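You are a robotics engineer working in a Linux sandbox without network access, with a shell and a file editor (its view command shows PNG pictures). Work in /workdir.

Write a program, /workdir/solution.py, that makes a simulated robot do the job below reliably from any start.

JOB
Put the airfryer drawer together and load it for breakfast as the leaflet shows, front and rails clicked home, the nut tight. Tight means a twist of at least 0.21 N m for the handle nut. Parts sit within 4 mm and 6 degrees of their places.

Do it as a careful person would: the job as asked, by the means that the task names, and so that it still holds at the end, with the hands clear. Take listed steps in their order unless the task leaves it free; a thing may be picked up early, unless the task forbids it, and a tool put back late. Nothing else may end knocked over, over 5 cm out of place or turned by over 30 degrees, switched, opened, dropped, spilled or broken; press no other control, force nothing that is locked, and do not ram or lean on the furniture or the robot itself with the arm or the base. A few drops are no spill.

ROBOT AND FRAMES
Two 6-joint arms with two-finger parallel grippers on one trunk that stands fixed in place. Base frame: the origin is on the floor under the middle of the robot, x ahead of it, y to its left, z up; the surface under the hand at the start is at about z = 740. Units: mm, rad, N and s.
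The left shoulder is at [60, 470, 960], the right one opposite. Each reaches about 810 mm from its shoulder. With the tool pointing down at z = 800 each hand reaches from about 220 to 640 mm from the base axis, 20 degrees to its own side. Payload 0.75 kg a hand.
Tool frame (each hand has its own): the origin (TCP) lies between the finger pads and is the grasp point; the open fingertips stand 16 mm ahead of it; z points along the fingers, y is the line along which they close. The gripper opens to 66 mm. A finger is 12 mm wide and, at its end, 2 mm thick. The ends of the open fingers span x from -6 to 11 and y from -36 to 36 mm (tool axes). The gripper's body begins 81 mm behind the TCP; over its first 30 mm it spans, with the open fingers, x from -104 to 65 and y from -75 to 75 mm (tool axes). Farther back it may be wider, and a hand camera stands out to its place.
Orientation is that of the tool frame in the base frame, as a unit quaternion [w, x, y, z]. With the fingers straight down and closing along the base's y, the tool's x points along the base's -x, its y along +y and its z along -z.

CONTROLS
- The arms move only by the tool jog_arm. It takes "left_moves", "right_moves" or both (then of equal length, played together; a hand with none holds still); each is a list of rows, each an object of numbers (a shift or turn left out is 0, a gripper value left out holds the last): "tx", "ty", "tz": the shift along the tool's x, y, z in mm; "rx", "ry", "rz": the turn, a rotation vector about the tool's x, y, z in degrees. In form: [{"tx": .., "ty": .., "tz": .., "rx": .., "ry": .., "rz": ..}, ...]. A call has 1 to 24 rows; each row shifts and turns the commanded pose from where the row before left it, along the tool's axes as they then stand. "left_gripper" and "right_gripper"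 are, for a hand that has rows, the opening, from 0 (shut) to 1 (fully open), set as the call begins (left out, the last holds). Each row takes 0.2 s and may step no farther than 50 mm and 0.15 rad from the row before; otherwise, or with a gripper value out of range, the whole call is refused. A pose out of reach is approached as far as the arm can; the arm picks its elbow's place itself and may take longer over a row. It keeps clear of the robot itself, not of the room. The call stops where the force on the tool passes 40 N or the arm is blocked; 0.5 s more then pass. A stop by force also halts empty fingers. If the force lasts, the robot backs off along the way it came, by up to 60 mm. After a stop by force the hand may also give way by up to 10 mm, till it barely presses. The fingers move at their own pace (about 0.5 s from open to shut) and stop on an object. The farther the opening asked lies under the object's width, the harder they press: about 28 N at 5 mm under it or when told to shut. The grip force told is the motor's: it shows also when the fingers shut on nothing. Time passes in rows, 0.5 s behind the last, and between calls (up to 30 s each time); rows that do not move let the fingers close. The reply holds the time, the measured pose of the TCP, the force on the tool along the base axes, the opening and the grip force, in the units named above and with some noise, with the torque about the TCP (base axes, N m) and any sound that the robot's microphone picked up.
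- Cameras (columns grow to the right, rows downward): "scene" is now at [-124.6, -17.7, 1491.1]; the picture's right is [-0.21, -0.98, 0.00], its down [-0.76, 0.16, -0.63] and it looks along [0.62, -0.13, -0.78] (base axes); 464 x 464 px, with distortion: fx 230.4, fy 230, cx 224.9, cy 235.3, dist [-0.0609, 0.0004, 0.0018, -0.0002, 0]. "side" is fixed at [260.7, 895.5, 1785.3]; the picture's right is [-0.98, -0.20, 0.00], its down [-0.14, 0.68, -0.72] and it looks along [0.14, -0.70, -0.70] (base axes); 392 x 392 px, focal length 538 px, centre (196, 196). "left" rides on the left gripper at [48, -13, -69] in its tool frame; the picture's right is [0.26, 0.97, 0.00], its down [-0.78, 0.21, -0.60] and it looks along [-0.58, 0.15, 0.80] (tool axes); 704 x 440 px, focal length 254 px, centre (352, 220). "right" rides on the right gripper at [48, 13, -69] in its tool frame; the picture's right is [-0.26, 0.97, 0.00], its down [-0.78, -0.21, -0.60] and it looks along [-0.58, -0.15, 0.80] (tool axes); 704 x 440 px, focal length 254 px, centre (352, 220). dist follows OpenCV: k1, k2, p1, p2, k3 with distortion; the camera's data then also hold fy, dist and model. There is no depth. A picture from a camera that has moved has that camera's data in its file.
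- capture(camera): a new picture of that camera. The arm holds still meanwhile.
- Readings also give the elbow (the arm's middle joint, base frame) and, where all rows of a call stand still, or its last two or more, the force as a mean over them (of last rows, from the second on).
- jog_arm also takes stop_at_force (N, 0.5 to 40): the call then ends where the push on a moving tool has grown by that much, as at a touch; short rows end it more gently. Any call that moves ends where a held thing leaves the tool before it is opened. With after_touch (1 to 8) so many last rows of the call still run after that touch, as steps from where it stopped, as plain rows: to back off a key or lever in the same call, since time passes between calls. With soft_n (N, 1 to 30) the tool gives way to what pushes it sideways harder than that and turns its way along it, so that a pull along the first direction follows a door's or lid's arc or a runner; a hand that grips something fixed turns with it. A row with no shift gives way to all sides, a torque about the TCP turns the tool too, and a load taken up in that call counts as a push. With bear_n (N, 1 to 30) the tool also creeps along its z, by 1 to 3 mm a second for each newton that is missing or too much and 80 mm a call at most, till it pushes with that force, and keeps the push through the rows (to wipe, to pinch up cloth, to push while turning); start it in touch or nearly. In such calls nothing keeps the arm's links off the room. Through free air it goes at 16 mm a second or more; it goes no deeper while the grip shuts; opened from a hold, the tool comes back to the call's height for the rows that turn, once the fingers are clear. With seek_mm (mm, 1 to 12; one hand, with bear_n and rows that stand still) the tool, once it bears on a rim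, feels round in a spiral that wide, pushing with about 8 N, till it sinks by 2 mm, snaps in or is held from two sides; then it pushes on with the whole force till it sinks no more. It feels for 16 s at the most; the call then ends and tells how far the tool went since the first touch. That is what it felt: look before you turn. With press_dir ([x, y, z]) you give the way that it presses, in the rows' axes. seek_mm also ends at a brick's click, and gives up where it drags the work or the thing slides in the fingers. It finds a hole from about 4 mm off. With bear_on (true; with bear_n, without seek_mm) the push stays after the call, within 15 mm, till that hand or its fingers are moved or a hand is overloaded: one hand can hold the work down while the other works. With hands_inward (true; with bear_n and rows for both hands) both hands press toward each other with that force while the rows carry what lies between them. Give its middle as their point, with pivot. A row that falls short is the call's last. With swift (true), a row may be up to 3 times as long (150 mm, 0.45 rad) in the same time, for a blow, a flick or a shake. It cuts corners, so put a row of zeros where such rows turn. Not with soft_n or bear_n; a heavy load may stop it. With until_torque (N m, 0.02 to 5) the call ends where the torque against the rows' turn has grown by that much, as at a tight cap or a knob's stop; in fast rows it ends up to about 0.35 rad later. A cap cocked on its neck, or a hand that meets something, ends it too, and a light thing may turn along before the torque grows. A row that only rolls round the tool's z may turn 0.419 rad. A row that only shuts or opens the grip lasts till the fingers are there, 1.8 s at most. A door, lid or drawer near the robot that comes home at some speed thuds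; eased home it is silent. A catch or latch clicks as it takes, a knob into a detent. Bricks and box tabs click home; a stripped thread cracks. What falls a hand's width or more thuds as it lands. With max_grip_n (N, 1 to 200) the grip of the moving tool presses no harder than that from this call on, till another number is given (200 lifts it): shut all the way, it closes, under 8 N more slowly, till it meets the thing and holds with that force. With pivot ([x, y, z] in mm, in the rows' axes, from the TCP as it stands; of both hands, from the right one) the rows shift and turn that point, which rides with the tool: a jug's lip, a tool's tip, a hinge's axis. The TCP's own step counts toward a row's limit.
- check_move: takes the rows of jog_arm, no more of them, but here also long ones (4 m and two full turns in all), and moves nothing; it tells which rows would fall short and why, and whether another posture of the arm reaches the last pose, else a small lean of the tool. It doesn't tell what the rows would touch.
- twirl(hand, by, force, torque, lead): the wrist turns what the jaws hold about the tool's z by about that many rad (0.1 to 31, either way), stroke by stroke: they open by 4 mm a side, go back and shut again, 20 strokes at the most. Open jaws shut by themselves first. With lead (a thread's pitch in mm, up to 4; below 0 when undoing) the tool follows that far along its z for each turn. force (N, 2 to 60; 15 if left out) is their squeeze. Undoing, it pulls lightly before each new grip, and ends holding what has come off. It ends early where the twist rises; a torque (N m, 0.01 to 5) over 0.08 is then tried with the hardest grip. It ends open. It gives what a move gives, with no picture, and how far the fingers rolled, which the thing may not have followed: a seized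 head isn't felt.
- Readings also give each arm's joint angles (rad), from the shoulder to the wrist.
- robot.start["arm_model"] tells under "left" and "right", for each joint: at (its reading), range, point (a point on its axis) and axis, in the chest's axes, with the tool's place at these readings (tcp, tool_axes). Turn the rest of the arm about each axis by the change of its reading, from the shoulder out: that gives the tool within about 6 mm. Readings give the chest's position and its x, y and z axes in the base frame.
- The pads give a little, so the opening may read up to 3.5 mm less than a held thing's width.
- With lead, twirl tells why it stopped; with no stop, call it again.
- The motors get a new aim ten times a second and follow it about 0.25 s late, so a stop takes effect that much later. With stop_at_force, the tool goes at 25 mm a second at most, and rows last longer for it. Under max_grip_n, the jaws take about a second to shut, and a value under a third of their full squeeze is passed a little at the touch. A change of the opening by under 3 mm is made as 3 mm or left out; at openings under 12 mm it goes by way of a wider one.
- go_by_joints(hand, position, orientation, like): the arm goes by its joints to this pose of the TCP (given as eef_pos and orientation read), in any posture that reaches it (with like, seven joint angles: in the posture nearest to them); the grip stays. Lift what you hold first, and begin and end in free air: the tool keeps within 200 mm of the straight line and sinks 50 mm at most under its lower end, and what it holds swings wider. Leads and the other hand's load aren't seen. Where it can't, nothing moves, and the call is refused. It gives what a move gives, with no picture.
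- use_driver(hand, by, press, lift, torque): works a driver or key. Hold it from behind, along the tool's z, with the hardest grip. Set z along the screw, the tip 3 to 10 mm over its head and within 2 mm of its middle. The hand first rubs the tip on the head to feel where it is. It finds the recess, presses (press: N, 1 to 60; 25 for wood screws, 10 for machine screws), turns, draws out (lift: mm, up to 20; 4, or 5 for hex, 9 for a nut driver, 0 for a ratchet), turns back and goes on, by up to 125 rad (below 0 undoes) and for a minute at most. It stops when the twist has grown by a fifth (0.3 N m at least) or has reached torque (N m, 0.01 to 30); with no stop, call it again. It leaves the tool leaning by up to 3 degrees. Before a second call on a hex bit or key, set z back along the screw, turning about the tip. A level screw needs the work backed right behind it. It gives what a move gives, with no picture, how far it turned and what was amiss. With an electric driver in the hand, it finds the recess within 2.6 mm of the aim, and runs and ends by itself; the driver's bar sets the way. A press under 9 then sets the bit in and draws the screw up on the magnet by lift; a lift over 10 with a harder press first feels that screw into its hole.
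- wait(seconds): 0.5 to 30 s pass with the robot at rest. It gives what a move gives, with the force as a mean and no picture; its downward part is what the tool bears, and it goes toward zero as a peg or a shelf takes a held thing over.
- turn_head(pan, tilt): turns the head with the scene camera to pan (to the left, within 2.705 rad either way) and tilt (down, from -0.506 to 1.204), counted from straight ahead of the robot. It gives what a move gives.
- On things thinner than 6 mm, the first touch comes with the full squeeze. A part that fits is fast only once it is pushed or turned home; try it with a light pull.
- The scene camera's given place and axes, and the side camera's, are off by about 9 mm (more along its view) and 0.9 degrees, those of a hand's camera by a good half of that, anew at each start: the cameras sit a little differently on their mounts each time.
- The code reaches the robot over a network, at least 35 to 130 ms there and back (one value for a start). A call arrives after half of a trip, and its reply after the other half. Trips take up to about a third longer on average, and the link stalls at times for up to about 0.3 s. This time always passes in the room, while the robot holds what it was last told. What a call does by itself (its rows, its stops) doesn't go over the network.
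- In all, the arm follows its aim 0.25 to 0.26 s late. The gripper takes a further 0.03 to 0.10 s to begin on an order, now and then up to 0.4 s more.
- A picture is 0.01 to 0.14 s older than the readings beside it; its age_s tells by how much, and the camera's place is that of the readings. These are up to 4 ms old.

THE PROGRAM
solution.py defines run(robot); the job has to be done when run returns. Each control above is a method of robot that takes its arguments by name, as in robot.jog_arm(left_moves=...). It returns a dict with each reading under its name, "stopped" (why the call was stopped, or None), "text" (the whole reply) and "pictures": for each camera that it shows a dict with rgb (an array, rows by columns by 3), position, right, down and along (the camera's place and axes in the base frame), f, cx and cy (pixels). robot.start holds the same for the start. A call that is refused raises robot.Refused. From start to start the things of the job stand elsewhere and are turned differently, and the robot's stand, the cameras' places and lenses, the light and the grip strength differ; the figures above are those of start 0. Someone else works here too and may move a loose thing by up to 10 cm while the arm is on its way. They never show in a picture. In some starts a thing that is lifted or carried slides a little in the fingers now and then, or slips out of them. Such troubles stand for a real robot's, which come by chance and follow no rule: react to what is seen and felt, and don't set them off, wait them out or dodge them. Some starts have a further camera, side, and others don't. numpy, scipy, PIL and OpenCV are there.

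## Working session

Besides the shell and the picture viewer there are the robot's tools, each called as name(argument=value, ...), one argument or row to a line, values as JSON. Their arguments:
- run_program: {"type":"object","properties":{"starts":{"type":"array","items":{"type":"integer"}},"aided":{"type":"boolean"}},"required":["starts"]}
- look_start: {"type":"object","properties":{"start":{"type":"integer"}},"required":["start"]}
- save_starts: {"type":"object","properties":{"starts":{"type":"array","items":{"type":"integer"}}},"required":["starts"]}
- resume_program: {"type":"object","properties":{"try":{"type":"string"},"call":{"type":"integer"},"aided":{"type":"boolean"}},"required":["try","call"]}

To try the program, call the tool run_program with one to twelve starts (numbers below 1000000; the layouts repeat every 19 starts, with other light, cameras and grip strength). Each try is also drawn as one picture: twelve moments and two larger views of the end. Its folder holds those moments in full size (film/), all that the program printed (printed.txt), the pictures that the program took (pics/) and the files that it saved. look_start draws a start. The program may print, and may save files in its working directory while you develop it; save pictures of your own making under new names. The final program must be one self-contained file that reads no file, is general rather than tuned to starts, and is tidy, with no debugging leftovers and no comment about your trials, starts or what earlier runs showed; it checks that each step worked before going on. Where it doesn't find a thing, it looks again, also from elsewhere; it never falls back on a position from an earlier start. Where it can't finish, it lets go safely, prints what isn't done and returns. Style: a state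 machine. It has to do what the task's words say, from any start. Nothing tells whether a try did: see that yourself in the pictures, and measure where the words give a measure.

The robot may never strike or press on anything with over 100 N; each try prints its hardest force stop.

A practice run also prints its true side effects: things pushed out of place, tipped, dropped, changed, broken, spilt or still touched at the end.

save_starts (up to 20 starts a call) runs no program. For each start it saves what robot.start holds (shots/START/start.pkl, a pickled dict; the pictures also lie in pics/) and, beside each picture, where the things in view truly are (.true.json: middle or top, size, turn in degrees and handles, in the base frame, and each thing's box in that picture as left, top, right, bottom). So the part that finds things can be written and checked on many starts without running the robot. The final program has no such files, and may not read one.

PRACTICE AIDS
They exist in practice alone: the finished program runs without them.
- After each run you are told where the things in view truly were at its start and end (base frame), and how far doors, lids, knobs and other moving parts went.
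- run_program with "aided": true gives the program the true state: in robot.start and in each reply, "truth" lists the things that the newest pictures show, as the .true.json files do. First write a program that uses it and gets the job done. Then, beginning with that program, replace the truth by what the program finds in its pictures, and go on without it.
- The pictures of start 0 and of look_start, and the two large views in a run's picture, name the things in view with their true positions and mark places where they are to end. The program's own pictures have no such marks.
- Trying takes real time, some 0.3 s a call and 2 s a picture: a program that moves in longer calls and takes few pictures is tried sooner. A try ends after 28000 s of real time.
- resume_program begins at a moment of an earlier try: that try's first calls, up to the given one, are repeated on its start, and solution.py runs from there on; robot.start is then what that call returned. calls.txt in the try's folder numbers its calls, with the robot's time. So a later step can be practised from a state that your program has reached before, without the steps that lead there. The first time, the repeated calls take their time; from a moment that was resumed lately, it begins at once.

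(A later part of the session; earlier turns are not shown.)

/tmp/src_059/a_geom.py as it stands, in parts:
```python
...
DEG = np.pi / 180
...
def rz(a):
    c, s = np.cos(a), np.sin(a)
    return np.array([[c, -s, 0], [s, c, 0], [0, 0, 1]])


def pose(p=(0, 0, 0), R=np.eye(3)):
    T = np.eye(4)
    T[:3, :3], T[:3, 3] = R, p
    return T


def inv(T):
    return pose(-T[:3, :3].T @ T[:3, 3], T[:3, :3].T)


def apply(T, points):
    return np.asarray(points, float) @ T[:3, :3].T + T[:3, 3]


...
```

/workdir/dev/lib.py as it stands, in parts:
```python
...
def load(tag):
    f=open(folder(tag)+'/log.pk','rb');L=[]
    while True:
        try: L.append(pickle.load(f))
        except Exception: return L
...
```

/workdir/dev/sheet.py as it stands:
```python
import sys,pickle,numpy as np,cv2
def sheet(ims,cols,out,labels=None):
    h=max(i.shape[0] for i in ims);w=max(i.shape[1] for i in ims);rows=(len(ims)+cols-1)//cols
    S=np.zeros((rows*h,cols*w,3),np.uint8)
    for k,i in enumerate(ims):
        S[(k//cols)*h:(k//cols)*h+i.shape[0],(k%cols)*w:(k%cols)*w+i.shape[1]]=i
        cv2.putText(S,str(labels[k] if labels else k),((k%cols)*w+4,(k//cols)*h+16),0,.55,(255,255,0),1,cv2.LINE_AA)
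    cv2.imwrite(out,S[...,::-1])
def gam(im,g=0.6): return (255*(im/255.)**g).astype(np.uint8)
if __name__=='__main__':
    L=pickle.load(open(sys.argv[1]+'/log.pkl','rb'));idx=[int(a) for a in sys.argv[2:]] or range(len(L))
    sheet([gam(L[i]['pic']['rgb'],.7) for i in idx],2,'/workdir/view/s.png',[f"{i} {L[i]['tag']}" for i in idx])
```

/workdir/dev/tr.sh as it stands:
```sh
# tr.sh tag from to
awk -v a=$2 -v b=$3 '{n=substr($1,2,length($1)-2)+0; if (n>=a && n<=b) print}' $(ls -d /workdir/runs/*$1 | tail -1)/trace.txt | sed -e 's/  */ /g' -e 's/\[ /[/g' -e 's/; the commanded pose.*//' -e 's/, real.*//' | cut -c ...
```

run_program(
  starts=[1010,1011,1001,1007,437,441,419,323,403,427,413,456],
  aided=true,
)

```text
start 1010: the program ran to its end; ended at 526 s after 338 calls; force stops 0; side effects: none; picture: runs/065_start1010/film.png
truly, at the start (base frame, mm): fryer pan middle [623.0, -133.0, 789.0], turned 96.0 degrees; drawer handle middle [315.0, -375.0, 755.0], turned 106.0 degrees; crisper plate middle [589.0, 145.0, 773.0], turned 146.0 degrees; teal egg mould middle [360.0, 281.0, 768.0], turned 158.0 degrees; orange egg mould middle [327.0, 155.0, 768.0], turned 35.0 degrees; orange egg mould middle [409.0, 185.0, 768.0], turned 164.0 degrees; teal egg mould middle [482.0, 335.0, 768.0], turned -140.0 degrees; sausage spit middle [486.0, -398.0, 763.0], turned -90.0 degrees; sausage spit middle [486.0, -438.0, 763.0], turned -90.0 degrees; sausage spit middle [486.0, -478.0, 763.0], turned -90.0 degrees; sausage spit middle [486.0, -518.0, 763.0], turned -90.0 degrees; drawer front middle [550.0, -297.0, 790.0], turned -90.0 degrees; handle nut middle [357.0, -273.0, 755.0], turned -90.0 degrees; notched rail middle [414.0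, -93.0, 761.0], turned -90.0 degrees; notched rail middle [355.0, -78.0, 753.0], turned -100.0 degrees; white kitchen board middle [489.0, -113.0, 755.0], turned -90.0 degrees
truly, at the end (base frame, mm): fryer pan middle [429.0, -37.0, 789.0], turned -70.0 degrees; drawer handle middle [315.0, -375.0, 755.0], turned 106.0 degrees; crisper plate middle [589.0, 145.0, 773.0], turned 146.0 degrees; teal egg mould middle [360.0, 281.0, 768.0], turned 158.0 degrees; orange egg mould middle [327.0, 155.0, 768.0], turned 35.0 degrees; orange egg mould middle [409.0, 185.0, 768.0], turned 164.0 degrees; teal egg mould middle [482.0, 335.0, 768.0], turned -140.0 degrees; sausage spit middle [486.0, -398.0, 763.0], turned -90.0 degrees; sausage spit middle [486.0, -438.0, 763.0], turned -90.0 degrees; sausage spit middle [486.0, -478.0, 763.0], turned -90.0 degrees; sausage spit middle [486.0, -518.0, 763.0], turned -90.0 degrees; drawer front middle [467.0, -140.0, 800.0], turned -70.0 degrees; handle nut middle [357.0, -273.0, 755.0], turned -90.0 degrees; notched rail middle [518.0, 281.0, 761.0], turned 42.0 degrees; notched rail middle [629.0, -452.0, 761.0], turned 89.0 degrees; white kitchen board middle [489.0, -113.0, 755.0], turned -90.0 degrees
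[235] insert: the front does not come into line with its seat
[249] insert: the front does not come into line with its seat
JUDGE 14/14 seen, worst 475.6 handle[ 122 -223  -57]y176t14 plate[-105  213   -4]y36t0 mould[-266    8   -4]y0t0 mould[-159    6   -4]y0t0 mould[-159   93   -4]y0t0
calls 338 clock 524 real 639 cpu 79 troubles 2

start 1011: the program ran to its end; ended at 303 s after 176 calls; force stops 0; side effects: none; picture: runs/065_start1011/film.png
truly, at the start (base frame, mm): fryer pan middle [495.0, -111.0, 789.0], turned -90.0 degrees; drawer handle middle [365.0, -280.0, 757.0], turned -90.0 degrees; crisper plate middle [545.0, 127.0, 773.0], turned -69.0 degrees; teal egg mould middle [277.0, 242.0, 768.0], turned 124.0 degrees; orange egg mould middle [298.0, 123.0, 768.0], turned -108.0 degrees; orange egg mould middle [355.0, 205.0, 768.0], turned -90.0 degrees; teal egg mould middle [472.0, 381.0, 760.0], turned -95.0 degrees; sausage spit middle [436.0, -404.0, 763.0], turned -90.0 degrees; sausage spit middle [436.0, -444.0, 763.0], turned -90.0 degrees; sausage spit middle [436.0, -484.0, 763.0], turned -90.0 degrees; sausage spit middle [436.0, -524.0, 763.0], turned -90.0 degrees; drawer front middle [500.0, -304.0, 790.0], turned -90.0 degrees; handle nut middle [308.0, -280.0, 755.0], turned -90.0 degrees; notched rail middle [365.0, -100.0, 761.0], turned -90.0 degrees; notched rail middle [313.0, -100.0, 761.0], turned -90.0 degrees; white kitchen board middle [440.0, -120.0, 755.0], turned -90.0 degrees
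truly, at the end (base frame, mm): fryer pan middle [400.0, -32.0, 789.0], turned -60.0 degrees; drawer handle middle [365.0, -280.0, 757.0], turned -90.0 degrees; crisper plate middle [545.0, 127.0, 773.0], turned -69.0 degrees; teal egg mould middle [277.0, 242.0, 768.0], turned 124.0 degrees; orange egg mould middle [298.0, 123.0, 768.0], turned -108.0 degrees; orange egg mould middle [355.0, 205.0, 768.0], turned -90.0 degrees; teal egg mould middle [472.0, 381.0, 760.0], turned -95.0 degrees; sausage spit middle [436.0, -404.0, 763.0], turned -90.0 degrees; sausage spit middle [436.0, -444.0, 763.0], turned -90.0 degrees; sausage spit middle [436.0, -484.0, 763.0], turned -90.0 degrees; sausage spit middle [436.0, -524.0, 763.0], turned -90.0 degrees; drawer front middle [455.0, -127.0, 800.0], turned -60.0 degrees; handle nut middle [308.0, -280.0, 755.0], turned -90.0 degrees; notched rail middle [593.0, -447.0, 761.0], turned -88.0 degrees; notched rail middle [536.0, 289.0, 761.0], turned 21.0 degrees; white kitchen board middle [440.0, -120.0, 755.0], turned -90.0 degrees
JUDGE 14/14 seen, worst 473.6 handle[  40 -154  -55]y-30t0 plate[-54 205  -4]y-9t0 mould[-242   -6   -4]y0t0 mould[-129   25   -4]y0t0 mould[-171  116   -4]y0t0
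calls 176 clock 302 real 410 cpu 57 troubles 0

start 1001: the program ran to its end; ended at 390 s after 226 calls; force stops 0; side effects: none; picture: runs/065_start1001/film.png
truly, at the start (base frame, mm): fryer pan middle [600.0, -136.0, 789.0], turned 168.0 degrees; drawer handle middle [415.0, -280.0, 757.0], turned -90.0 degrees; crisper plate middle [630.0, 116.0, 769.0], turned -106.0 degrees; teal egg mould middle [336.0, 220.0, 768.0], turned 70.0 degrees; orange egg mould middle [408.0, 70.0, 768.0], turned 82.0 degrees; orange egg mould middle [407.0, 349.0, 764.0], turned -180.0 degrees; teal egg mould middle [483.0, 289.0, 768.0], turned -96.0 degrees; sausage spit middle [486.0, -404.0, 763.0], turned -90.0 degrees; sausage spit middle [486.0, -444.0, 763.0], turned -90.0 degrees; sausage spit middle [486.0, -484.0, 763.0], turned -90.0 degrees; sausage spit middle [486.0, -524.0, 763.0], turned -90.0 degrees; drawer front middle [550.0, -304.0, 790.0], turned -90.0 degrees; handle nut middle [366.0, -261.0, 755.0], turned 171.0 degrees; notched rail middle [415.0, -100.0, 761.0], turned -90.0 degrees; notched rail middle [363.0, -100.0, 761.0], turned -90.0 degrees; white kitchen board middle [490.0, -120.0, 755.0], turned -90.0 degrees
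truly, at the end (base frame, mm): fryer pan middle [411.0, -29.0, 789.0], turned -85.0 degrees; drawer handle middle [354.0, -356.0, 757.0], turned -102.0 degrees; crisper plate middle [630.0, 116.0, 769.0], turned -106.0 degrees; teal egg mould middle [336.0, 220.0, 768.0], turned 70.0 degrees; orange egg mould middle [470.0, 131.0, 768.0], turned 81.0 degrees; orange egg mould middle [407.0, 349.0, 764.0], turned -180.0 degrees; teal egg mould middle [483.0, 289.0, 768.0], turned -96.0 degrees; sausage spit middle [486.0, -404.0, 763.0], turned -90.0 degrees; sausage spit middle [486.0, -444.0, 763.0], turned -90.0 degrees; sausage spit middle [486.0, -484.0, 763.0], turned -90.0 degrees; sausage spit middle [486.0, -524.0, 763.0], turned -90.0 degrees; drawer front middle [419.0, -138.0, 800.0], turned -85.0 degrees; handle nut middle [366.0, -261.0, 755.0], turned 171.0 degrees; notched rail middle [577.0, 270.0, 761.0], turned 43.0 degrees; notched rail middle [441.0, 236.0, 761.0], turned 138.0 degrees; white kitchen board middle [490.0, -120.0, 755.0], turned -90.0 degrees
[40] fetch: the orange mould is no longer before the fingers
JUDGE 14/14 seen, worst 457.8 handle[164 -85 -55]y-17t0 plate[-114  231   -8]y-21t4 mould[-198  -89   -4]y0t0 mould[-98 109  -4]y0t0 mould[-320   65   -8]y0t14
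calls 226 clock 389 real 503 cpu 76 troubles 1

start 1007: the program ran to its end; ended at 420 s after 239 calls; force stops 0; side effects: none; picture: runs/065_start1007/film.png
truly, at the start (base frame, mm): fryer pan middle [495.0, -111.0, 789.0], turned -90.0 degrees; drawer handle middle [365.0, -280.0, 757.0], turned -90.0 degrees; crisper plate middle [535.0, 117.0, 773.0], turned -19.0 degrees; teal egg mould middle [280.0, 211.0, 768.0], turned -127.0 degrees; orange egg mould middle [352.0, 76.0, 768.0], turned -170.0 degrees; orange egg mould middle [360.0, 167.0, 768.0], turned 88.0 degrees; teal egg mould middle [411.0, 311.0, 768.0], turned 70.0 degrees; sausage spit middle [436.0, -405.0, 763.0], turned -90.0 degrees; sausage spit middle [436.0, -445.0, 763.0], turned -90.0 degrees; sausage spit middle [436.0, -485.0, 763.0], turned -90.0 degrees; sausage spit middle [436.0, -525.0, 763.0], turned -90.0 degrees; drawer front middle [500.0, -304.0, 790.0], turned -90.0 degrees; handle nut middle [308.0, -280.0, 755.0], turned -90.0 degrees; notched rail middle [365.0, -100.0, 761.0], turned -90.0 degrees; notched rail middle [322.0, -116.0, 753.0], turned 82.0 degrees; white kitchen board middle [440.0, -120.0, 755.0], turned -90.0 degrees
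truly, at the end (base frame, mm): fryer pan middle [353.0, -52.0, 789.0], turned -89.0 degrees; drawer handle middle [340.0, -338.0, 757.0], turned -151.0 degrees; crisper plate middle [535.0, 117.0, 773.0], turned -19.0 degrees; teal egg mould middle [280.0, 211.0, 768.0], turned -127.0 degrees; orange egg mould middle [563.0, 257.0, 768.0], turned -89.0 degrees; orange egg mould middle [360.0, 167.0, 768.0], turned 88.0 degrees; teal egg mould middle [411.0, 311.0, 768.0], turned 70.0 degrees; sausage spit middle [436.0, -405.0, 763.0], turned -90.0 degrees; sausage spit middle [436.0, -445.0, 763.0], turned -90.0 degrees; sausage spit middle [436.0, -485.0, 763.0], turned -90.0 degrees; sausage spit middle [436.0, -525.0, 763.0], turned -90.0 degrees; drawer front middle [355.0, -161.0, 800.0], turned -89.0 degrees; handle nut middle [308.0, -280.0, 755.0], turned -90.0 degrees; notched rail middle [586.0, -449.0, 761.0], turned 91.0 degrees; notched rail middle [472.0, 267.0, 761.0], turned -140.0 degrees; white kitchen board middle [440.0, -120.0, 755.0], turned -90.0 degrees
JUDGE 14/14 seen, worst 443.0 handle[129 -18 -55]y-62t0 plate[-154  185   -4]y70t0 mould[-208 -104   -4]y0t0 mould[-249  251   -4]y0t0 mould[-162   47   -4]y0t0
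calls 239 clock 419 real 507 cpu 64 troubles 0

start 437: the program ran to its end; ended at 404 s after 235 calls; force stops 0; side effects: none; picture: runs/065_start437/film.png
truly, at the start (base frame, mm): fryer pan middle [495.0, -111.0, 789.0], turned -90.0 degrees; drawer handle middle [365.0, -280.0, 757.0], turned -90.0 degrees; crisper plate middle [535.0, 117.0, 773.0], turned -19.0 degrees; teal egg mould middle [280.0, 211.0, 768.0], turned -127.0 degrees; orange egg mould middle [352.0, 76.0, 768.0], turned -170.0 degrees; orange egg mould middle [360.0, 167.0, 768.0], turned 88.0 degrees; teal egg mould middle [411.0, 311.0, 768.0], turned 70.0 degrees; sausage spit middle [436.0, -404.0, 763.0], turned -90.0 degrees; sausage spit middle [436.0, -444.0, 763.0], turned -90.0 degrees; sausage spit middle [436.0, -484.0, 763.0], turned -90.0 degrees; sausage spit middle [436.0, -524.0, 763.0], turned -90.0 degrees; drawer front middle [500.0, -304.0, 790.0], turned -90.0 degrees; handle nut middle [308.0, -280.0, 755.0], turned -90.0 degrees; notched rail middle [365.0, -100.0, 761.0], turned -90.0 degrees; notched rail middle [322.0, -116.0, 753.0], turned 82.0 degrees; white kitchen board middle [440.0, -120.0, 755.0], turned -90.0 degrees
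truly, at the end (base frame, mm): fryer pan middle [399.0, -50.0, 789.0], turned -45.0 degrees; drawer handle middle [365.0, -280.0, 757.0], turned -90.0 degrees; crisper plate middle [535.0, 117.0, 773.0], turned -19.0 degrees; teal egg mould middle [280.0, 211.0, 768.0], turned -127.0 degrees; orange egg mould middle [569.0, 254.0, 768.0], turned -77.0 degrees; orange egg mould middle [360.0, 167.0, 768.0], turned 88.0 degrees; teal egg mould middle [411.0, 311.0, 768.0], turned 70.0 degrees; sausage spit middle [436.0, -404.0, 763.0], turned -90.0 degrees; sausage spit middle [436.0, -444.0, 763.0], turned -90.0 degrees; sausage spit middle [436.0, -484.0, 763.0], turned -90.0 degrees; sausage spit middle [436.0, -524.0, 763.0], turned -90.0 degrees; drawer front middle [476.0, -128.0, 800.0], turned -45.0 degrees; handle nut middle [308.0, -280.0, 755.0], turned -90.0 degrees; notched rail middle [590.0, -496.0, 761.0], turned 91.0 degrees; notched rail middle [482.0, 274.0, 761.0], turned -141.0 degrees; white kitchen board middle [440.0, -120.0, 755.0], turned -90.0 degrees
JUDGE 14/14 seen, worst 477.6 handle[ -18 -187  -55]y-45t0 plate[-10 214  -4]y26t0 mould[-212   64   -4]y0t0 mould[-128  299   -4]y0t0 mould[-125  162   -4]y0t0
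calls 235 clock 403 real 537 cpu 71 troubles 0

start 441: the program ran to its end; ended at 303 s after 179 calls; force stops 0; side effects: none; picture: runs/065_start441/film.png
truly, at the start (base frame, mm): fryer pan middle [495.0, -111.0, 789.0], turned -90.0 degrees; drawer handle middle [365.0, -280.0, 757.0], turned -90.0 degrees; crisper plate middle [545.0, 127.0, 773.0], turned -69.0 degrees; teal egg mould middle [277.0, 242.0, 768.0], turned 124.0 degrees; orange egg mould middle [298.0, 123.0, 768.0], turned -108.0 degrees; orange egg mould middle [355.0, 205.0, 768.0], turned -90.0 degrees; teal egg mould middle [472.0, 381.0, 760.0], turned -95.0 degrees; sausage spit middle [436.0, -404.0, 763.0], turned -90.0 degrees; sausage spit middle [436.0, -444.0, 763.0], turned -90.0 degrees; sausage spit middle [436.0, -484.0, 763.0], turned -90.0 degrees; sausage spit middle [436.0, -524.0, 763.0], turned -90.0 degrees; drawer front middle [500.0, -304.0, 790.0], turned -90.0 degrees; handle nut middle [308.0, -280.0, 755.0], turned -90.0 degrees; notched rail middle [365.0, -100.0, 761.0], turned -90.0 degrees; notched rail middle [313.0, -100.0, 761.0], turned -90.0 degrees; white kitchen board middle [440.0, -120.0, 755.0], turned -90.0 degrees
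truly, at the end (base frame, mm): fryer pan middle [402.0, -32.0, 789.0], turned -60.0 degrees; drawer handle middle [365.0, -280.0, 757.0], turned -90.0 degrees; crisper plate middle [545.0, 127.0, 773.0], turned -69.0 degrees; teal egg mould middle [277.0, 242.0, 768.0], turned 124.0 degrees; orange egg mould middle [298.0, 123.0, 768.0], turned -108.0 degrees; orange egg mould middle [355.0, 205.0, 768.0], turned -90.0 degrees; teal egg mould middle [472.0, 381.0, 760.0], turned -95.0 degrees; sausage spit middle [436.0, -404.0, 763.0], turned -90.0 degrees; sausage spit middle [436.0, -444.0, 763.0], turned -90.0 degrees; sausage spit middle [436.0, -484.0, 763.0], turned -90.0 degrees; sausage spit middle [436.0, -524.0, 763.0], turned -90.0 degrees; drawer front middle [457.0, -126.0, 800.0], turned -60.0 degrees; handle nut middle [308.0, -280.0, 755.0], turned -90.0 degrees; notched rail middle [527.0, 285.0, 761.0], turned 5.0 degrees; notched rail middle [592.0, -470.0, 761.0], turned -91.0 degrees; white kitchen board middle [440.0, -120.0, 755.0], turned -90.0 degrees
JUDGE 14/14 seen, worst 490.9 handle[  39 -156  -55]y-30t0 plate[-55 203  -4]y-9t0 mould[-243   -7   -4]y0t0 mould[-130   23   -4]y0t0 mould[-172  114   -4]y0t0
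calls 179 clock 302 real 402 cpu 53 troubles 0

start 419: the program ran to its end; ended at 377 s after 215 calls; force stops 0; side effects: none; picture: runs/065_start419/film.png
truly, at the start (base frame, mm): fryer pan middle [545.0, -61.0, 789.0], turned -90.0 degrees; drawer handle middle [415.0, -230.0, 757.0], turned -90.0 degrees; crisper plate middle [559.0, 236.0, 773.0], turned 88.0 degrees; teal egg mould middle [330.0, 223.0, 768.0], turned 18.0 degrees; orange egg mould middle [330.0, 355.0, 768.0], turned 148.0 degrees; orange egg mould middle [406.0, 274.0, 768.0], turned -96.0 degrees; teal egg mould middle [504.0, 490.0, 760.0], turned 124.0 degrees; sausage spit middle [486.0, -355.0, 763.0], turned -90.0 degrees; sausage spit middle [486.0, -395.0, 763.0], turned -90.0 degrees; sausage spit middle [486.0, -435.0, 763.0], turned -90.0 degrees; sausage spit middle [486.0, -475.0, 763.0], turned -90.0 degrees; drawer front middle [550.0, -254.0, 790.0], turned -90.0 degrees; handle nut middle [371.0, -212.0, 755.0], turned -100.0 degrees; notched rail middle [415.0, -50.0, 761.0], turned -90.0 degrees; notched rail middle [363.0, -50.0, 761.0], turned -90.0 degrees; white kitchen board middle [490.0, -70.0, 755.0], turned -90.0 degrees
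truly, at the end (base frame, mm): fryer pan middle [426.0, -21.0, 789.0], turned -57.0 degrees; drawer handle middle [389.0, -279.0, 757.0], turned 169.0 degrees; crisper plate middle [559.0, 236.0, 773.0], turned 88.0 degrees; teal egg mould middle [330.0, 223.0, 768.0], turned 18.0 degrees; orange egg mould middle [330.0, 355.0, 768.0], turned 148.0 degrees; orange egg mould middle [406.0, 274.0, 768.0], turned -96.0 degrees; teal egg mould middle [504.0, 490.0, 760.0], turned 124.0 degrees; sausage spit middle [486.0, -355.0, 763.0], turned -90.0 degrees; sausage spit middle [486.0, -395.0, 763.0], turned -90.0 degrees; sausage spit middle [486.0, -435.0, 763.0], turned -90.0 degrees; sausage spit middle [486.0, -475.0, 763.0], turned -90.0 degrees; drawer front middle [485.0, -113.0, 800.0], turned -57.0 degrees; handle nut middle [371.0, -212.0, 755.0], turned -100.0 degrees; notched rail middle [343.0, -436.0, 761.0], turned -87.0 degrees; notched rail middle [391.0, 178.0, 761.0], turned 42.0 degrees; white kitchen board middle [490.0, -70.0, 755.0], turned -90.0 degrees
[188] check: the front does not sit in its place
JUDGE 14/14 seen, worst 451.1 handle[  39 -172  -55]y-134t0 plate[-132  252   -4]y-35t0 mould[-200   16   -4]y0t0 mould[-311  160   -4]y0t0 mould[-202  180   -4]y0t0
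calls 215 clock 377 real 485 cpu 71 troubles 1

start 323: the program ran to its end; ended at 411 s after 220 calls; force stops 0; side effects: none; picture: runs/065_start323/film.png
truly, at the start (base frame, mm): fryer pan middle [495.0, -111.0, 789.0], turned -90.0 degrees; drawer handle middle [365.0, -280.0, 757.0], turned -90.0 degrees; crisper plate middle [535.0, 117.0, 773.0], turned -19.0 degrees; teal egg mould middle [280.0, 211.0, 768.0], turned -127.0 degrees; orange egg mould middle [352.0, 76.0, 768.0], turned -170.0 degrees; orange egg mould middle [360.0, 167.0, 768.0], turned 88.0 degrees; teal egg mould middle [411.0, 311.0, 768.0], turned 70.0 degrees; sausage spit middle [436.0, -404.0, 763.0], turned -90.0 degrees; sausage spit middle [436.0, -444.0, 763.0], turned -90.0 degrees; sausage spit middle [436.0, -484.0, 763.0], turned -90.0 degrees; sausage spit middle [436.0, -524.0, 763.0], turned -90.0 degrees; drawer front middle [500.0, -304.0, 790.0], turned -90.0 degrees; handle nut middle [308.0, -280.0, 755.0], turned -90.0 degrees; notched rail middle [365.0, -100.0, 761.0], turned -90.0 degrees; notched rail middle [322.0, -116.0, 753.0], turned 82.0 degrees; white kitchen board middle [440.0, -120.0, 755.0], turned -90.0 degrees
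truly, at the end (base frame, mm): fryer pan middle [356.0, -54.0, 789.0], turned -90.0 degrees; drawer handle middle [339.0, -336.0, 757.0], turned -165.0 degrees; crisper plate middle [535.0, 117.0, 773.0], turned -19.0 degrees; teal egg mould middle [280.0, 211.0, 768.0], turned -127.0 degrees; orange egg mould middle [307.0, 96.0, 768.0], turned -166.0 degrees; orange egg mould middle [360.0, 167.0, 768.0], turned 88.0 degrees; teal egg mould middle [411.0, 311.0, 768.0], turned 70.0 degrees; sausage spit middle [436.0, -404.0, 763.0], turned -90.0 degrees; sausage spit middle [436.0, -444.0, 763.0], turned -90.0 degrees; sausage spit middle [436.0, -484.0, 763.0], turned -90.0 degrees; sausage spit middle [436.0, -524.0, 763.0], turned -90.0 degrees; drawer front middle [356.0, -163.0, 800.0], turned -90.0 degrees; handle nut middle [308.0, -280.0, 755.0], turned -90.0 degrees; notched rail middle [589.0, -426.0, 761.0], turned -90.0 degrees; notched rail middle [507.0, 284.0, 761.0], turned -149.0 degrees; white kitchen board middle [440.0, -120.0, 755.0], turned -90.0 degrees
JUDGE 14/14 seen, worst 435.4 handle[125 -17 -55]y-75t0 plate[-160  179   -4]y71t0 mould[-208 -112   -4]y0t0 mould[-94 -13  -4]y0t0 mould[-164   40   -4]y0t0
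calls 220 clock 410 real 492 cpu 64 troubles 0

start 403: the program ran to its end; ended at 376 s after 211 calls; force stops 0; side effects: none; picture: runs/065_start403/film.png
truly, at the start (base frame, mm): fryer pan middle [495.0, -111.0, 789.0], turned -90.0 degrees; drawer handle middle [365.0, -280.0, 757.0], turned -90.0 degrees; crisper plate middle [545.0, 127.0, 773.0], turned -69.0 degrees; teal egg mould middle [277.0, 242.0, 768.0], turned 124.0 degrees; orange egg mould middle [298.0, 123.0, 768.0], turned -108.0 degrees; orange egg mould middle [355.0, 205.0, 768.0], turned -90.0 degrees; teal egg mould middle [472.0, 381.0, 760.0], turned -95.0 degrees; sausage spit middle [436.0, -404.0, 763.0], turned -90.0 degrees; sausage spit middle [436.0, -444.0, 763.0], turned -90.0 degrees; sausage spit middle [436.0, -484.0, 763.0], turned -90.0 degrees; sausage spit middle [436.0, -524.0, 763.0], turned -90.0 degrees; drawer front middle [500.0, -304.0, 790.0], turned -90.0 degrees; handle nut middle [308.0, -280.0, 755.0], turned -90.0 degrees; notched rail middle [365.0, -100.0, 761.0], turned -90.0 degrees; notched rail middle [313.0, -100.0, 761.0], turned -90.0 degrees; white kitchen board middle [440.0, -120.0, 755.0], turned -90.0 degrees
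truly, at the end (base frame, mm): fryer pan middle [399.0, -54.0, 789.0], turned -45.0 degrees; drawer handle middle [365.0, -280.0, 757.0], turned -90.0 degrees; crisper plate middle [545.0, 127.0, 773.0], turned -69.0 degrees; teal egg mould middle [277.0, 242.0, 768.0], turned 124.0 degrees; orange egg mould middle [298.0, 123.0, 768.0], turned -108.0 degrees; orange egg mould middle [355.0, 205.0, 768.0], turned -90.0 degrees; teal egg mould middle [472.0, 381.0, 760.0], turned -95.0 degrees; sausage spit middle [436.0, -404.0, 763.0], turned -90.0 degrees; sausage spit middle [436.0, -444.0, 763.0], turned -90.0 degrees; sausage spit middle [436.0, -484.0, 763.0], turned -90.0 degrees; sausage spit middle [436.0, -524.0, 763.0], turned -90.0 degrees; drawer front middle [477.0, -131.0, 800.0], turned -45.0 degrees; handle nut middle [308.0, -280.0, 755.0], turned -90.0 degrees; notched rail middle [526.0, 279.0, 761.0], turned -172.0 degrees; notched rail middle [601.0, -477.0, 761.0], turned 87.0 degrees; white kitchen board middle [440.0, -120.0, 755.0], turned -90.0 degrees
[46] set_down: the right hand was stopped on its way: stopped in row 5 (right hand): the held t
[47] recover: the rail has left the fingers
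[102] fetch: the rail has left the fingers
JUDGE 14/14 seen, worst 464.8 handle[ -21 -184  -55]y-45t0 plate[-13 231  -4]y-24t0 mould[-239   87   -4]y0t0 mould[-140   90   -4]y0t0 mould[-158  188   -4]y0t0
calls 211 clock 375 real 481 cpu 71 troubles 3

start 427: the program ran to its end; ended at 444 s after 284 calls; force stops 0; side effects: none; picture: runs/065_start427/film.png
truly, at the start (base frame, mm): fryer pan middle [614.0, -111.0, 789.0], turned 108.0 degrees; drawer handle middle [348.0, -358.0, 757.0], turned -1.0 degrees; crisper plate middle [639.0, 199.0, 769.0], turned -99.0 degrees; teal egg mould middle [441.0, 40.0, 768.0], turned 4.0 degrees; orange egg mould middle [332.0, 278.0, 768.0], turned 92.0 degrees; orange egg mould middle [503.0, 308.0, 768.0], turned 113.0 degrees; teal egg mould middle [431.0, 299.0, 768.0], turned 75.0 degrees; sausage spit middle [486.0, -405.0, 763.0], turned -90.0 degrees; sausage spit middle [486.0, -445.0, 763.0], turned -90.0 degrees; sausage spit middle [486.0, -485.0, 763.0], turned -90.0 degrees; sausage spit middle [486.0, -525.0, 763.0], turned -90.0 degrees; drawer front middle [550.0, -304.0, 790.0], turned -90.0 degrees; handle nut middle [358.0, -280.0, 755.0], turned -90.0 degrees; notched rail middle [415.0, -100.0, 761.0], turned -90.0 degrees; notched rail middle [365.0, -82.0, 753.0], turned 76.0 degrees; white kitchen board middle [490.0, -120.0, 755.0], turned -90.0 degrees
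truly, at the end (base frame, mm): fryer pan middle [424.0, -52.0, 789.0], turned -87.0 degrees; drawer handle middle [348.0, -358.0, 757.0], turned -1.0 degrees; crisper plate middle [639.0, 199.0, 769.0], turned -99.0 degrees; teal egg mould middle [472.0, 166.0, 768.0], turned -39.0 degrees; orange egg mould middle [332.0, 278.0, 768.0], turned 92.0 degrees; orange egg mould middle [503.0, 308.0, 768.0], turned 113.0 degrees; teal egg mould middle [431.0, 299.0, 768.0], turned 75.0 degrees; sausage spit middle [486.0, -405.0, 763.0], turned -90.0 degrees; sausage spit middle [486.0, -445.0, 763.0], turned -90.0 degrees; sausage spit middle [486.0, -485.0, 763.0], turned -90.0 degrees; sausage spit middle [486.0, -525.0, 763.0], turned -90.0 degrees; drawer front middle [430.0, -161.0, 800.0], turned -87.0 degrees; handle nut middle [358.0, -280.0, 755.0], turned -90.0 degrees; notched rail middle [344.0, -490.0, 761.0], turned 91.0 degrees; notched rail middle [413.0, 220.0, 761.0], turned -163.0 degrees; white kitchen board middle [490.0, -120.0, 755.0], turned -90.0 degrees
[95] hand_over: the right hand was stopped on its way: stopped in row 10 (right hand): the held
[96] recover: the rail has left the fingers
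JUDGE 14/14 seen, worst 450.2 handle[145 -92 -55]y86t0 plate[-228  228   -8]y-12t4 mould[-159   23   -4]y0t0 mould[-278  -39   -4]y0t0 mould[-299  134   -4]y0t0
calls 284 clock 444 real 556 cpu 76 troubles 2

start 413: the program ran to its end; ended at 418 s after 255 calls; force stops 0; side effects: none; picture: runs/065_start413/film.png
truly, at the start (base frame, mm): fryer pan middle [629.0, -145.0, 789.0], turned -89.0 degrees; drawer handle middle [326.0, -423.0, 757.0], turned -52.0 degrees; crisper plate middle [551.0, 189.0, 773.0], turned 61.0 degrees; teal egg mould middle [338.0, 88.0, 768.0], turned 131.0 degrees; orange egg mould middle [335.0, 186.0, 768.0], turned -38.0 degrees; orange egg mould middle [532.0, 384.0, 760.0], turned 96.0 degrees; teal egg mould middle [405.0, 285.0, 768.0], turned -90.0 degrees; sausage spit middle [486.0, -405.0, 763.0], turned -90.0 degrees; sausage spit middle [486.0, -445.0, 763.0], turned -90.0 degrees; sausage spit middle [486.0, -485.0, 763.0], turned -90.0 degrees; sausage spit middle [486.0, -525.0, 763.0], turned -90.0 degrees; drawer front middle [550.0, -304.0, 790.0], turned -90.0 degrees; handle nut middle [358.0, -280.0, 755.0], turned -90.0 degrees; notched rail middle [415.0, -100.0, 761.0], turned -90.0 degrees; notched rail middle [363.0, -100.0, 761.0], turned -90.0 degrees; white kitchen board middle [490.0, -120.0, 755.0], turned -90.0 degrees
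truly, at the end (base frame, mm): fryer pan middle [419.0, -30.0, 789.0], turned -58.0 degrees; drawer handle middle [326.0, -423.0, 757.0], turned -52.0 degrees; crisper plate middle [551.0, 189.0, 773.0], turned 61.0 degrees; teal egg mould middle [338.0, 88.0, 768.0], turned 131.0 degrees; orange egg mould middle [335.0, 186.0, 768.0], turned -38.0 degrees; orange egg mould middle [532.0, 384.0, 760.0], turned 96.0 degrees; teal egg mould middle [405.0, 285.0, 768.0], turned -90.0 degrees; sausage spit middle [486.0, -404.0, 763.0], turned -90.0 degrees; sausage spit middle [486.0, -444.0, 763.0], turned -90.0 degrees; sausage spit middle [486.0, -484.0, 763.0], turned -90.0 degrees; sausage spit middle [486.0, -524.0, 763.0], turned -90.0 degrees; drawer front middle [478.0, -123.0, 800.0], turned -58.0 degrees; handle nut middle [358.0, -280.0, 755.0], turned -90.0 degrees; notched rail middle [632.0, -450.0, 761.0], turned -90.0 degrees; notched rail middle [457.0, 252.0, 761.0], turned -118.0 degrees; white kitchen board middle [490.0, -120.0, 755.0], turned -90.0 degrees
[170] insert: the front does not come into line with its seat
[229] check: the front does not sit in its place
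JUDGE 14/14 seen, worst 486.4 handle[ 127 -287  -55]y6t0 plate[-104  228   -4]y-61t0 mould[-86 -42  -4]y0t0 mould[-171   79   -4]y0t0 mould[-235  351  -12]y0t0
calls 255 clock 415 real 562 cpu 73 troubles 2

start 456: the program ran to its end; ended at 428 s after 224 calls; force stops 0; side effects: none; picture: runs/065_start456/film.png
truly, at the start (base frame, mm): fryer pan middle [495.0, -111.0, 789.0], turned -90.0 degrees; drawer handle middle [365.0, -280.0, 757.0], turned -90.0 degrees; crisper plate middle [535.0, 117.0, 773.0], turned -19.0 degrees; teal egg mould middle [280.0, 211.0, 768.0], turned -127.0 degrees; orange egg mould middle [352.0, 76.0, 768.0], turned -170.0 degrees; orange egg mould middle [360.0, 167.0, 768.0], turned 88.0 degrees; teal egg mould middle [411.0, 311.0, 768.0], turned 70.0 degrees; sausage spit middle [436.0, -405.0, 763.0], turned -90.0 degrees; sausage spit middle [436.0, -445.0, 763.0], turned -90.0 degrees; sausage spit middle [436.0, -485.0, 763.0], turned -90.0 degrees; sausage spit middle [436.0, -525.0, 763.0], turned -90.0 degrees; drawer front middle [500.0, -304.0, 790.0], turned -90.0 degrees; handle nut middle [308.0, -280.0, 755.0], turned -90.0 degrees; notched rail middle [365.0, -100.0, 761.0], turned -90.0 degrees; notched rail middle [322.0, -116.0, 753.0], turned 82.0 degrees; white kitchen board middle [440.0, -120.0, 755.0], turned -90.0 degrees
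truly, at the end (base frame, mm): fryer pan middle [402.0, -50.0, 789.0], turned -44.0 degrees; drawer handle middle [365.0, -280.0, 757.0], turned -90.0 degrees; crisper plate middle [535.0, 117.0, 773.0], turned -19.0 degrees; teal egg mould middle [280.0, 211.0, 768.0], turned -127.0 degrees; orange egg mould middle [546.0, 266.0, 768.0], turned -116.0 degrees; orange egg mould middle [360.0, 167.0, 768.0], turned 88.0 degrees; teal egg mould middle [411.0, 311.0, 768.0], turned 70.0 degrees; sausage spit middle [436.0, -405.0, 763.0], turned -90.0 degrees; sausage spit middle [436.0, -445.0, 763.0], turned -90.0 degrees; sausage spit middle [436.0, -485.0, 763.0], turned -90.0 degrees; sausage spit middle [436.0, -525.0, 763.0], turned -90.0 degrees; drawer front middle [481.0, -127.0, 800.0], turned -45.0 degrees; handle nut middle [308.0, -280.0, 755.0], turned -90.0 degrees; notched rail middle [590.0, -457.0, 761.0], turned 92.0 degrees; notched rail middle [292.0, -412.0, 761.0], turned 91.0 degrees; white kitchen board middle [440.0, -120.0, 755.0], turned -90.0 degrees
[85] fetch: the rail is not where it was
JUDGE 14/14 seen, worst 443.5 handle[ -24 -191  -55]y-46t0 plate[ -9 213  -4]y25t0 mould[-213   67   -4]y0t0 mould[-149  291   -4]y0t0 mould[-124  163   -4]y0t0
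calls 224 clock 427 real 512 cpu 66 troubles 1
```

```bash
cd /workdir; for r in runs/065_*; do echo "- ${r#runs/065_} $(grep -c snap $r/trace.txt) $(awk '/== fit_in front/{p=1} p' $r/trace.txt | awk '/== insert/{printf "I "} /seek/{printf "S "} /== push/{printf "P "} /snap/{printf "click "} /== release/{printf "R "} /!!/{printf "! "}')"; done; cd dev; sh tr.sh 065_start1010 205 262 180
```

```text
- start1001 1 I P click R 
- start1007 1 I I click P R 
- start1010 1 I ! I ! I I click P R 
- start1011 1 I I P click R 
- start323 1 I P click R 
- start403 1 I P click R 
- start413 1 I ! I I S P R ! P click R 
- start419 1 I P R ! P click R 
- start427 1 I P click R 
- start437 1 I I S P click R 
- start441 1 I P click R 
- start456 1 I P click R 
[207] look r board:0.86/36 front:0.84/72 spit:0.85/26 spit:0.84/31 spit:0.83/32 spit:0.83/32 rail:0.80/29 
[209] look r front:0.81/84 spit:0.84/37 spit:0.84/32 
[216] closed 19.4 [-0.6 -0. 1.5] rot[-0. -0.3 -0. ]
[218] look r front:0.75/90 spit:0.85/38 spit:0.85/33 grip [-0.1 -0.2 1.5] rot[-2.7 -0.7 0. ] w19.4
[218] == fit_in front (363 s
[220] look r front:0.77/96 seat [10.4 -2.4 48.3] rot[-0.3 -0.9 0.3] grip [-0. -0.2 1.6] rot[-2.7 -0.7 0. ] w19.4
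[223] look l board:0.86/43 pan:0.82/56 front:0.76/39 mould:0.74/28 rail:0.81/33 seat [10.8 -1.1 48.2] rot[-0.2 -0.7 0.2]
[224] look r front:0.76/96 seat [10.5 -1.6 48.6] rot[-0.4 -1.2 0.2] grip [-0.1 -0.2 1.5] rot[-2.7 -0.6 0. ] w19.4
[224] == insert (375 s
[228] look l board:0.86/42 pan:0.81/55 front:0.80/33 mould:0.72/26 mould:0.74/28 rail:0.82/33 seat [2.2 1.7 29.4] rot[0.2 -0.3 -0.2]
[229] look r front:0.76/96 seat [4.1 1.8 28.9] rot[0.2 -0.2 -0.2] grip [-0.1 -0.2 1.5] rot[-2.7 -0.6 0.1] w19.4
[234] look l board:0.86/43 pan:0.81/55 front:0.81/32 mould:0.74/28 rail:0.82/33 seat [3.8 2.7 28.5] rot[0.6 -0.4 -0.2]
[235] look r front:0.77/96 seat [4. 2.8 28.7] rot[0.6 -0.3 -0.2] grip [-0.2 -0.2 1.5] rot[-2.7 -0.5 0.1] w19.4
[235] !! insert: the front does not come into line with its seat
[235] == recover (387 s
[236] look r front:0.77/96 seat [3.9 3. 29. ] rot[0.6 -0.3 -0.3] grip [-0.1 -0.2 1.5] rot[-2.7 -0.6 0.1] w19.4
[238] look r front:0.77/96 seat [2.3 5.6 58.1] rot[0.6 0.2 -0.6] grip [0.1 -0.2 1.6] rot[-2.7 -0.8 0.1] w19.4
[238] == think_again (390 s
[238] == fit_in front (390 s
[240] look r front:0.77/96 seat [11.5 -1.5 47. ] rot[-0. 0.3 0.3] grip [0. -0.2 1.6] rot[-2.7 -0.8 0.1] w19.4
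[242] look l board:0.86/30 pan:0.81/61 seat [5.8 -2.9 48.5] rot[0. 1.4 0. ]
[243] look r front:0.77/96 seat [9.3 -3.7 51.4] rot[0.9 1.1 0.6] grip [0. -0.2 1.6] rot[-2.7 -0.8 0.1] w19.4
[243] == insert (395 s
[248] look l board:0.86/31 pan:0.80/60 seat [3.1 2.6 29.9] rot[1. -0.4 -0.6]
[249] look r front:0.77/96 seat [3.5 2.7 29.9] rot[0.8 -0.6 -0.5] grip [0. -0.2 1.6] rot[-2.8 -0.8 0.1] w19.4
[249] !! insert: the front does not come into line with its seat
[249] == recover (403 s
[250] look r front:0.77/96 seat [4.8 3. 29.4] rot[0.5 -0.6 -0.4] grip [0. -0.2 1.6] rot[-2.8 -0.8 0.1] w19.4
[252] look r front:0.76/96 seat [2.2 2.6 62.1] rot[-0. -0.4 -0.4] grip [0. -0.2 1.6] rot[-2.7 -0.9 0.1] w19.4
[252] == think_again (406 s
[252] == set_down front (406 s
[255] look r front:0.77/96 spit:0.81/31 spit:0.81/28 grip [0.5 -0.2 1.6] rot[-2.8 -0.9 0.1] w19.4
[257] look l board:0.86/32 pan:0.82/60 
[258] look r front:0.76/79 spit:0.82/31 spit:0.83/27 grip [0.6 -0.2 1.6] rot[-2.8 -0.9 0.1] w19.4
[260] look l board:0.86/32 pan:0.82/60 
[261] look r front:0.76/79 spit:0.84/31 spit:0.84/28 grip [0.7 -0.2 1.5] rot[-2.8 -0.9 0.1] w19.4
```

```bash
cd /workdir/dev; export OMP_NUM_THREADS=1 OPENBLAS_NUM_THREADS=1 PYTHONPATH=.; cat > /tmp/d.py <<'E'
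from lib import *
def dump(tag,a,b,s='right'):
    L=load(tag);print('---',tag);last=None
    for n,c,ar,r,S in L:
        if a<=n<=b:
            if c=='capture':
                t={x['name']:x for x in r.get('truth',[])}
                if 'drawer front' in t and 'fryer pan' in t:
                    p,f=t['fryer pan'],t['drawer front'];P=pose(np.array(p['centre'])-[0,0,41],rz(p['yaw']*DEG))@pose((-11.5,0,0))
                    print(' ',n,f"{np.round(apply(inv(P),f['centre'])-[121.3,0,52]).astype(int)} t{f['tilt']} pan {p['centre']} {p['yaw']}")
            else:
                mv=ar.get(s+'_moves',[])
                print(' ',n,c,len(mv),np.round([sum(m.get(k,0) for m in mv) for k in('tx','ty','tz')],1),r[s+'_eef_pos'],r[s+'_wrist_force'],r['stopped'],[l[:150] for l in r['text'].split('\n') if ':' not in l[:28]], r[s+'_joint angles'] if n==b-2 else '')
dump('065_start1010',223,249)
dump('065_start413',158,170)
E
python3 /tmp/d.py | cut -c1-260
```

```text
Traceback (most recent call last):
  File "/tmp/d.py", line 1, in <module>
    from lib import *
  File "/workdir/dev/lib.py", line 3, in <module>
    for _f in sorted(glob.glob('/workdir/src/*.py')): exec(compile(open(_f).read(),_f,'exec'),globals())
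                                                      ~~~~^^^^^^^^^^^^^^^^^^^^^^^^^^^^^^^^^^^^^^^^^^^^^^
  File "/workdir/src/a_geom.py", line 5, in <module>
    import cv2
ModuleNotFoundError: No module named 'cv2'
```

```bash
cd /workdir/dev; export OMP_NUM_THREADS=1 OPENBLAS_NUM_THREADS=1 PYTHONPATH=.:$PYTHONPATH; python3 /tmp/d.py | cut -c1-260
```

```text
--- 065_start1010
  223 [10  0 42] t4 pan [429.0, -37.0, 789.0] -70.0
  224 [10  0 42] t4 pan [429.0, -37.0, 789.0] -70.0
  225 jog_arm 7 [-0.6 11.1 17.6] [470.3, -132.6, 866.9] [1.4, 0.9, -0.5] None ["right joints allow a turn about the tool's z of: [2.618, -3.316]"] 
  226 jog_arm 4 [ 1.1  1.9 -0.2] [470.3, -132.1, 867.2] [2.2, 1.8, -2.6] None ["right joints allow a turn about the tool's z of: [2.618, -3.316]"] 
  227 jog_arm 4 [ 0.5  0.9 -0. ] [470.3, -132.4, 867.4] [2.7, 0.9, -2.7] None ["right joints allow a turn about the tool's z of: [2.618, -3.316]"] 
  228 [ 2  3 24] t5 pan [429.0, -37.0, 789.0] -70.0
  229 [ 2  3 24] t5 pan [429.0, -37.0, 789.0] -70.0
  230 jog_arm 4 [ 1.6  2.7 -1. ] [469.8, -132.4, 869.0] [1.5, -2.7, -2.4] None ["right joints allow a turn about the tool's z of: [2.618, -3.316]"] 
  231 jog_arm 4 [0.2 1.5 0.3] [470.1, -132.3, 868.2] [1.1, -2.1, -3.5] None ["right joints allow a turn about the tool's z of: [2.618, -3.316]"] 
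  232 jog_arm 4 [ 0.8  1.4 -0.1] [469.6, -132.2, 868.4] [4.1, -0.3, -1.1] None ["right joints allow a turn about the tool's z of: [2.618, -3.316]"] 
  233 go_by_joints 0 [0 0 0] [470.1, -131.9, 868.1] [9.9, 7.6, -1.5] None [] 
  234 [ 2  3 25] t5 pan [429.0, -37.0, 789.0] -70.0
  235 [ 2  3 25] t5 pan [429.0, -37.0, 789.0] -70.0
  236 [ 2  3 25] t5 pan [429.0, -37.0, 789.0] -70.0
  237 jog_arm 9 [ -0.9   3.1 -29.4] [470.9, -131.5, 895.2] [12.0, 7.9, -0.8] None ["right joints allow a turn about the tool's z of: [2.618, -3.316]"] 
  238 [ 2  3 52] t5 pan [429.0, -37.0, 789.0] -70.0
  239 jog_arm 5 [ 3.4 -9.2 11.3] [467.9, -140.0, 885.1] [-2.1, -3.1, -3.4] None ["right joints allow a turn about the tool's z of: [2.618, -3.316]"] 
  240 [ 8 -3 42] t5 pan [429.0, -37.0, 789.0] -70.0
  241 jog_arm 0 [0 0 0] [468.1, -139.7, 885.6] [-2.2, -2.8, -3.2] None ["left joints allow a turn about the tool's z of: [5.236, -0.698]"] 
  242 [ 8 -3 42] t5 pan [429.0, -37.0, 789.0] -70.0
  243 [ 8 -3 42] t5 pan [429.0, -37.0, 789.0] -70.0
  244 jog_arm 8 [-4.7 12.  20. ] [470.4, -130.1, 867.0] [-8.5, -8.2, -2.5] None ["right joints allow a turn about the tool's z of: [2.618, -3.316]"] 
  245 jog_arm 4 [0.2 3.7 1.1] [470.6, -129.9, 866.8] [-7.1, -7.1, -1.7] None ["right joints allow a turn about the tool's z of: [2.618, -3.316]"] 
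  246 jog_arm 4 [ 0.   1.5 -0.2] [470.8, -129.7, 866.9] [-7.3, -8.9, 0.1] None ["right joints allow a turn about the tool's z of: [2.618, -3.316]"] 
  247 go_by_joints 0 [0 0 0] [470.9, -129.7, 867.0] [0.4, 0.0, -3.1] None [] [0.661, 0.717, 0.0, 1.127, 0.082, 1.288, 0.333]
  248 [ 1  3 24] t4 pan [429.0, -37.0, 789.0] -70.0
  249 [ 1  3 24] t4 pan [429.0, -37.0, 789.0] -70.0
--- 065_start413
  158 jog_arm 4 [ 0.3  1.2 -1.3] [489.9, -129.9, 869.1] [11.9, 7.8, -2.0] None ["right joints allow a turn about the tool's z of: [2.967, -3.142]"] 
  159 [ 0 -1 26] t4 pan [434.0, -45.0, 789.0] -59.0
  160 [ 0 -1 26] t4 pan [434.0, -45.0, 789.0] -59.0
  161 jog_arm 4 [ 1.   1.1 -0.3] [488.6, -130.8, 870.0] [1.5, -2.0, -4.3] None ["right joints allow a turn about the tool's z of: [2.967, -3.142]"] 
  162 jog_arm 4 [-0.1  1.2 -0. ] [489.7, -129.9, 872.1] [8.6, 4.3, -0.6] None ["right joints allow a turn about the tool's z of: [2.967, -3.142]"] 
  163 jog_arm 4 [0.4 1.  1.2] [489.5, -130.2, 868.4] [-1.7, -3.9, -3.6] None ["right joints allow a turn about the tool's z of: [2.967, -3.142]"] 
  164 [ 0 -1 25] t4 pan [434.0, -45.0, 789.0] -59.0
  165 [ 0 -1 26] t4 pan [434.0, -45.0, 789.0] -59.0
  166 jog_arm 4 [ 0.4  1.2 -0.9] [488.9, -130.1, 867.9] [3.0, -1.1, -5.1] None ["right joints allow a turn about the tool's z of: [2.967, -3.142]"] 
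  167 jog_arm 4 [ 0.2  1.  -0.7] [488.6, -130.3, 868.3] [14.3, 7.7, -0.7] None ["right joints allow a turn about the tool's z of: [2.967, -3.142]"] 
  168 jog_arm 4 [-0.4  1.1 -1.1] [488.2, -130.5, 868.8] [7.3, 2.9, -4.2] None ["right joints allow a turn about the tool's z of: [2.967, -3.142]"] [0.654, 0.794, 0.0, 0.977, 0.044, 1.388, 0.079]
  169 [ 1 -2 26] t4 pan [434.0, -45.0, 789.0] -59.0
  170 [ 1 -2 26] t4 pan [434.0, -45.0, 789.0] -59.0
```

```bash
cd /workdir/dev; export OMP_NUM_THREADS=1 OPENBLAS_NUM_THREADS=1 PYTHONPATH=.:$PYTHONPATH; cat show.py; python3 show.py 065_start1010 209 218 228 229 -z=front
```

```text
"""show.py tag n n ... : pictures with the state after tracking them (-b: before, -r raw, -z=part: zoom on the part)"""
from lib import *
a=[x for x in sys.argv[2:] if not x.startswith('-')];R=Replay(sys.argv[1]);C=R.captures();ims=[];lab=[]
Z=[x[3:] for x in sys.argv if x.startswith('-z=')]
if not a: print(C);sys.exit()
for n in map(int,a):
    n=max(c for c in C if c<=n);w,p=R.at(n)
    if '-b' not in sys.argv: seen=track(w,p);print(n,' '.join(f'{t.name}:{v.share:.2f}/{v.amount:.0f}' for t,v in seen.items()))
    things=[] if '-r' in sys.argv else None
    if Z:
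        t=R.job.plan.part if Z[0]=='plan' else getattr(w,Z[0]);X=apply(inv(p.camera.T),t.middle);z=np.clip(130/(t.shape.radius*254/X[2]),1,4)
        ims.append(overlay(w,p,z,p.project(X),(470,340),g=.6,things=things))
    else: ims.append(overlay(w,p,1.,g=.6,things=things))
    lab.append(n)
sheet(ims,3 if Z else 2,'/workdir/view/s.png',lab)
209 board:0.86/13 front:0.81/84 spit:0.84/13 spit:0.84/22 spit:0.84/37 spit:0.84/32
218 board:0.86/9 front:0.75/90 spit:0.84/14 spit:0.85/23 spit:0.85/38 spit:0.85/33 rail:0.85/8
228 board:0.86/42 pan:0.81/55 front:0.80/33 plate:0.83/24 teal mould:0.79/14 teal mould:0.79/21 orange mould:0.72/26 orange mould:0.74/28 rail:0.82/33
229 pan:0.86/7 front:0.76/96 rail:0.83/11
```

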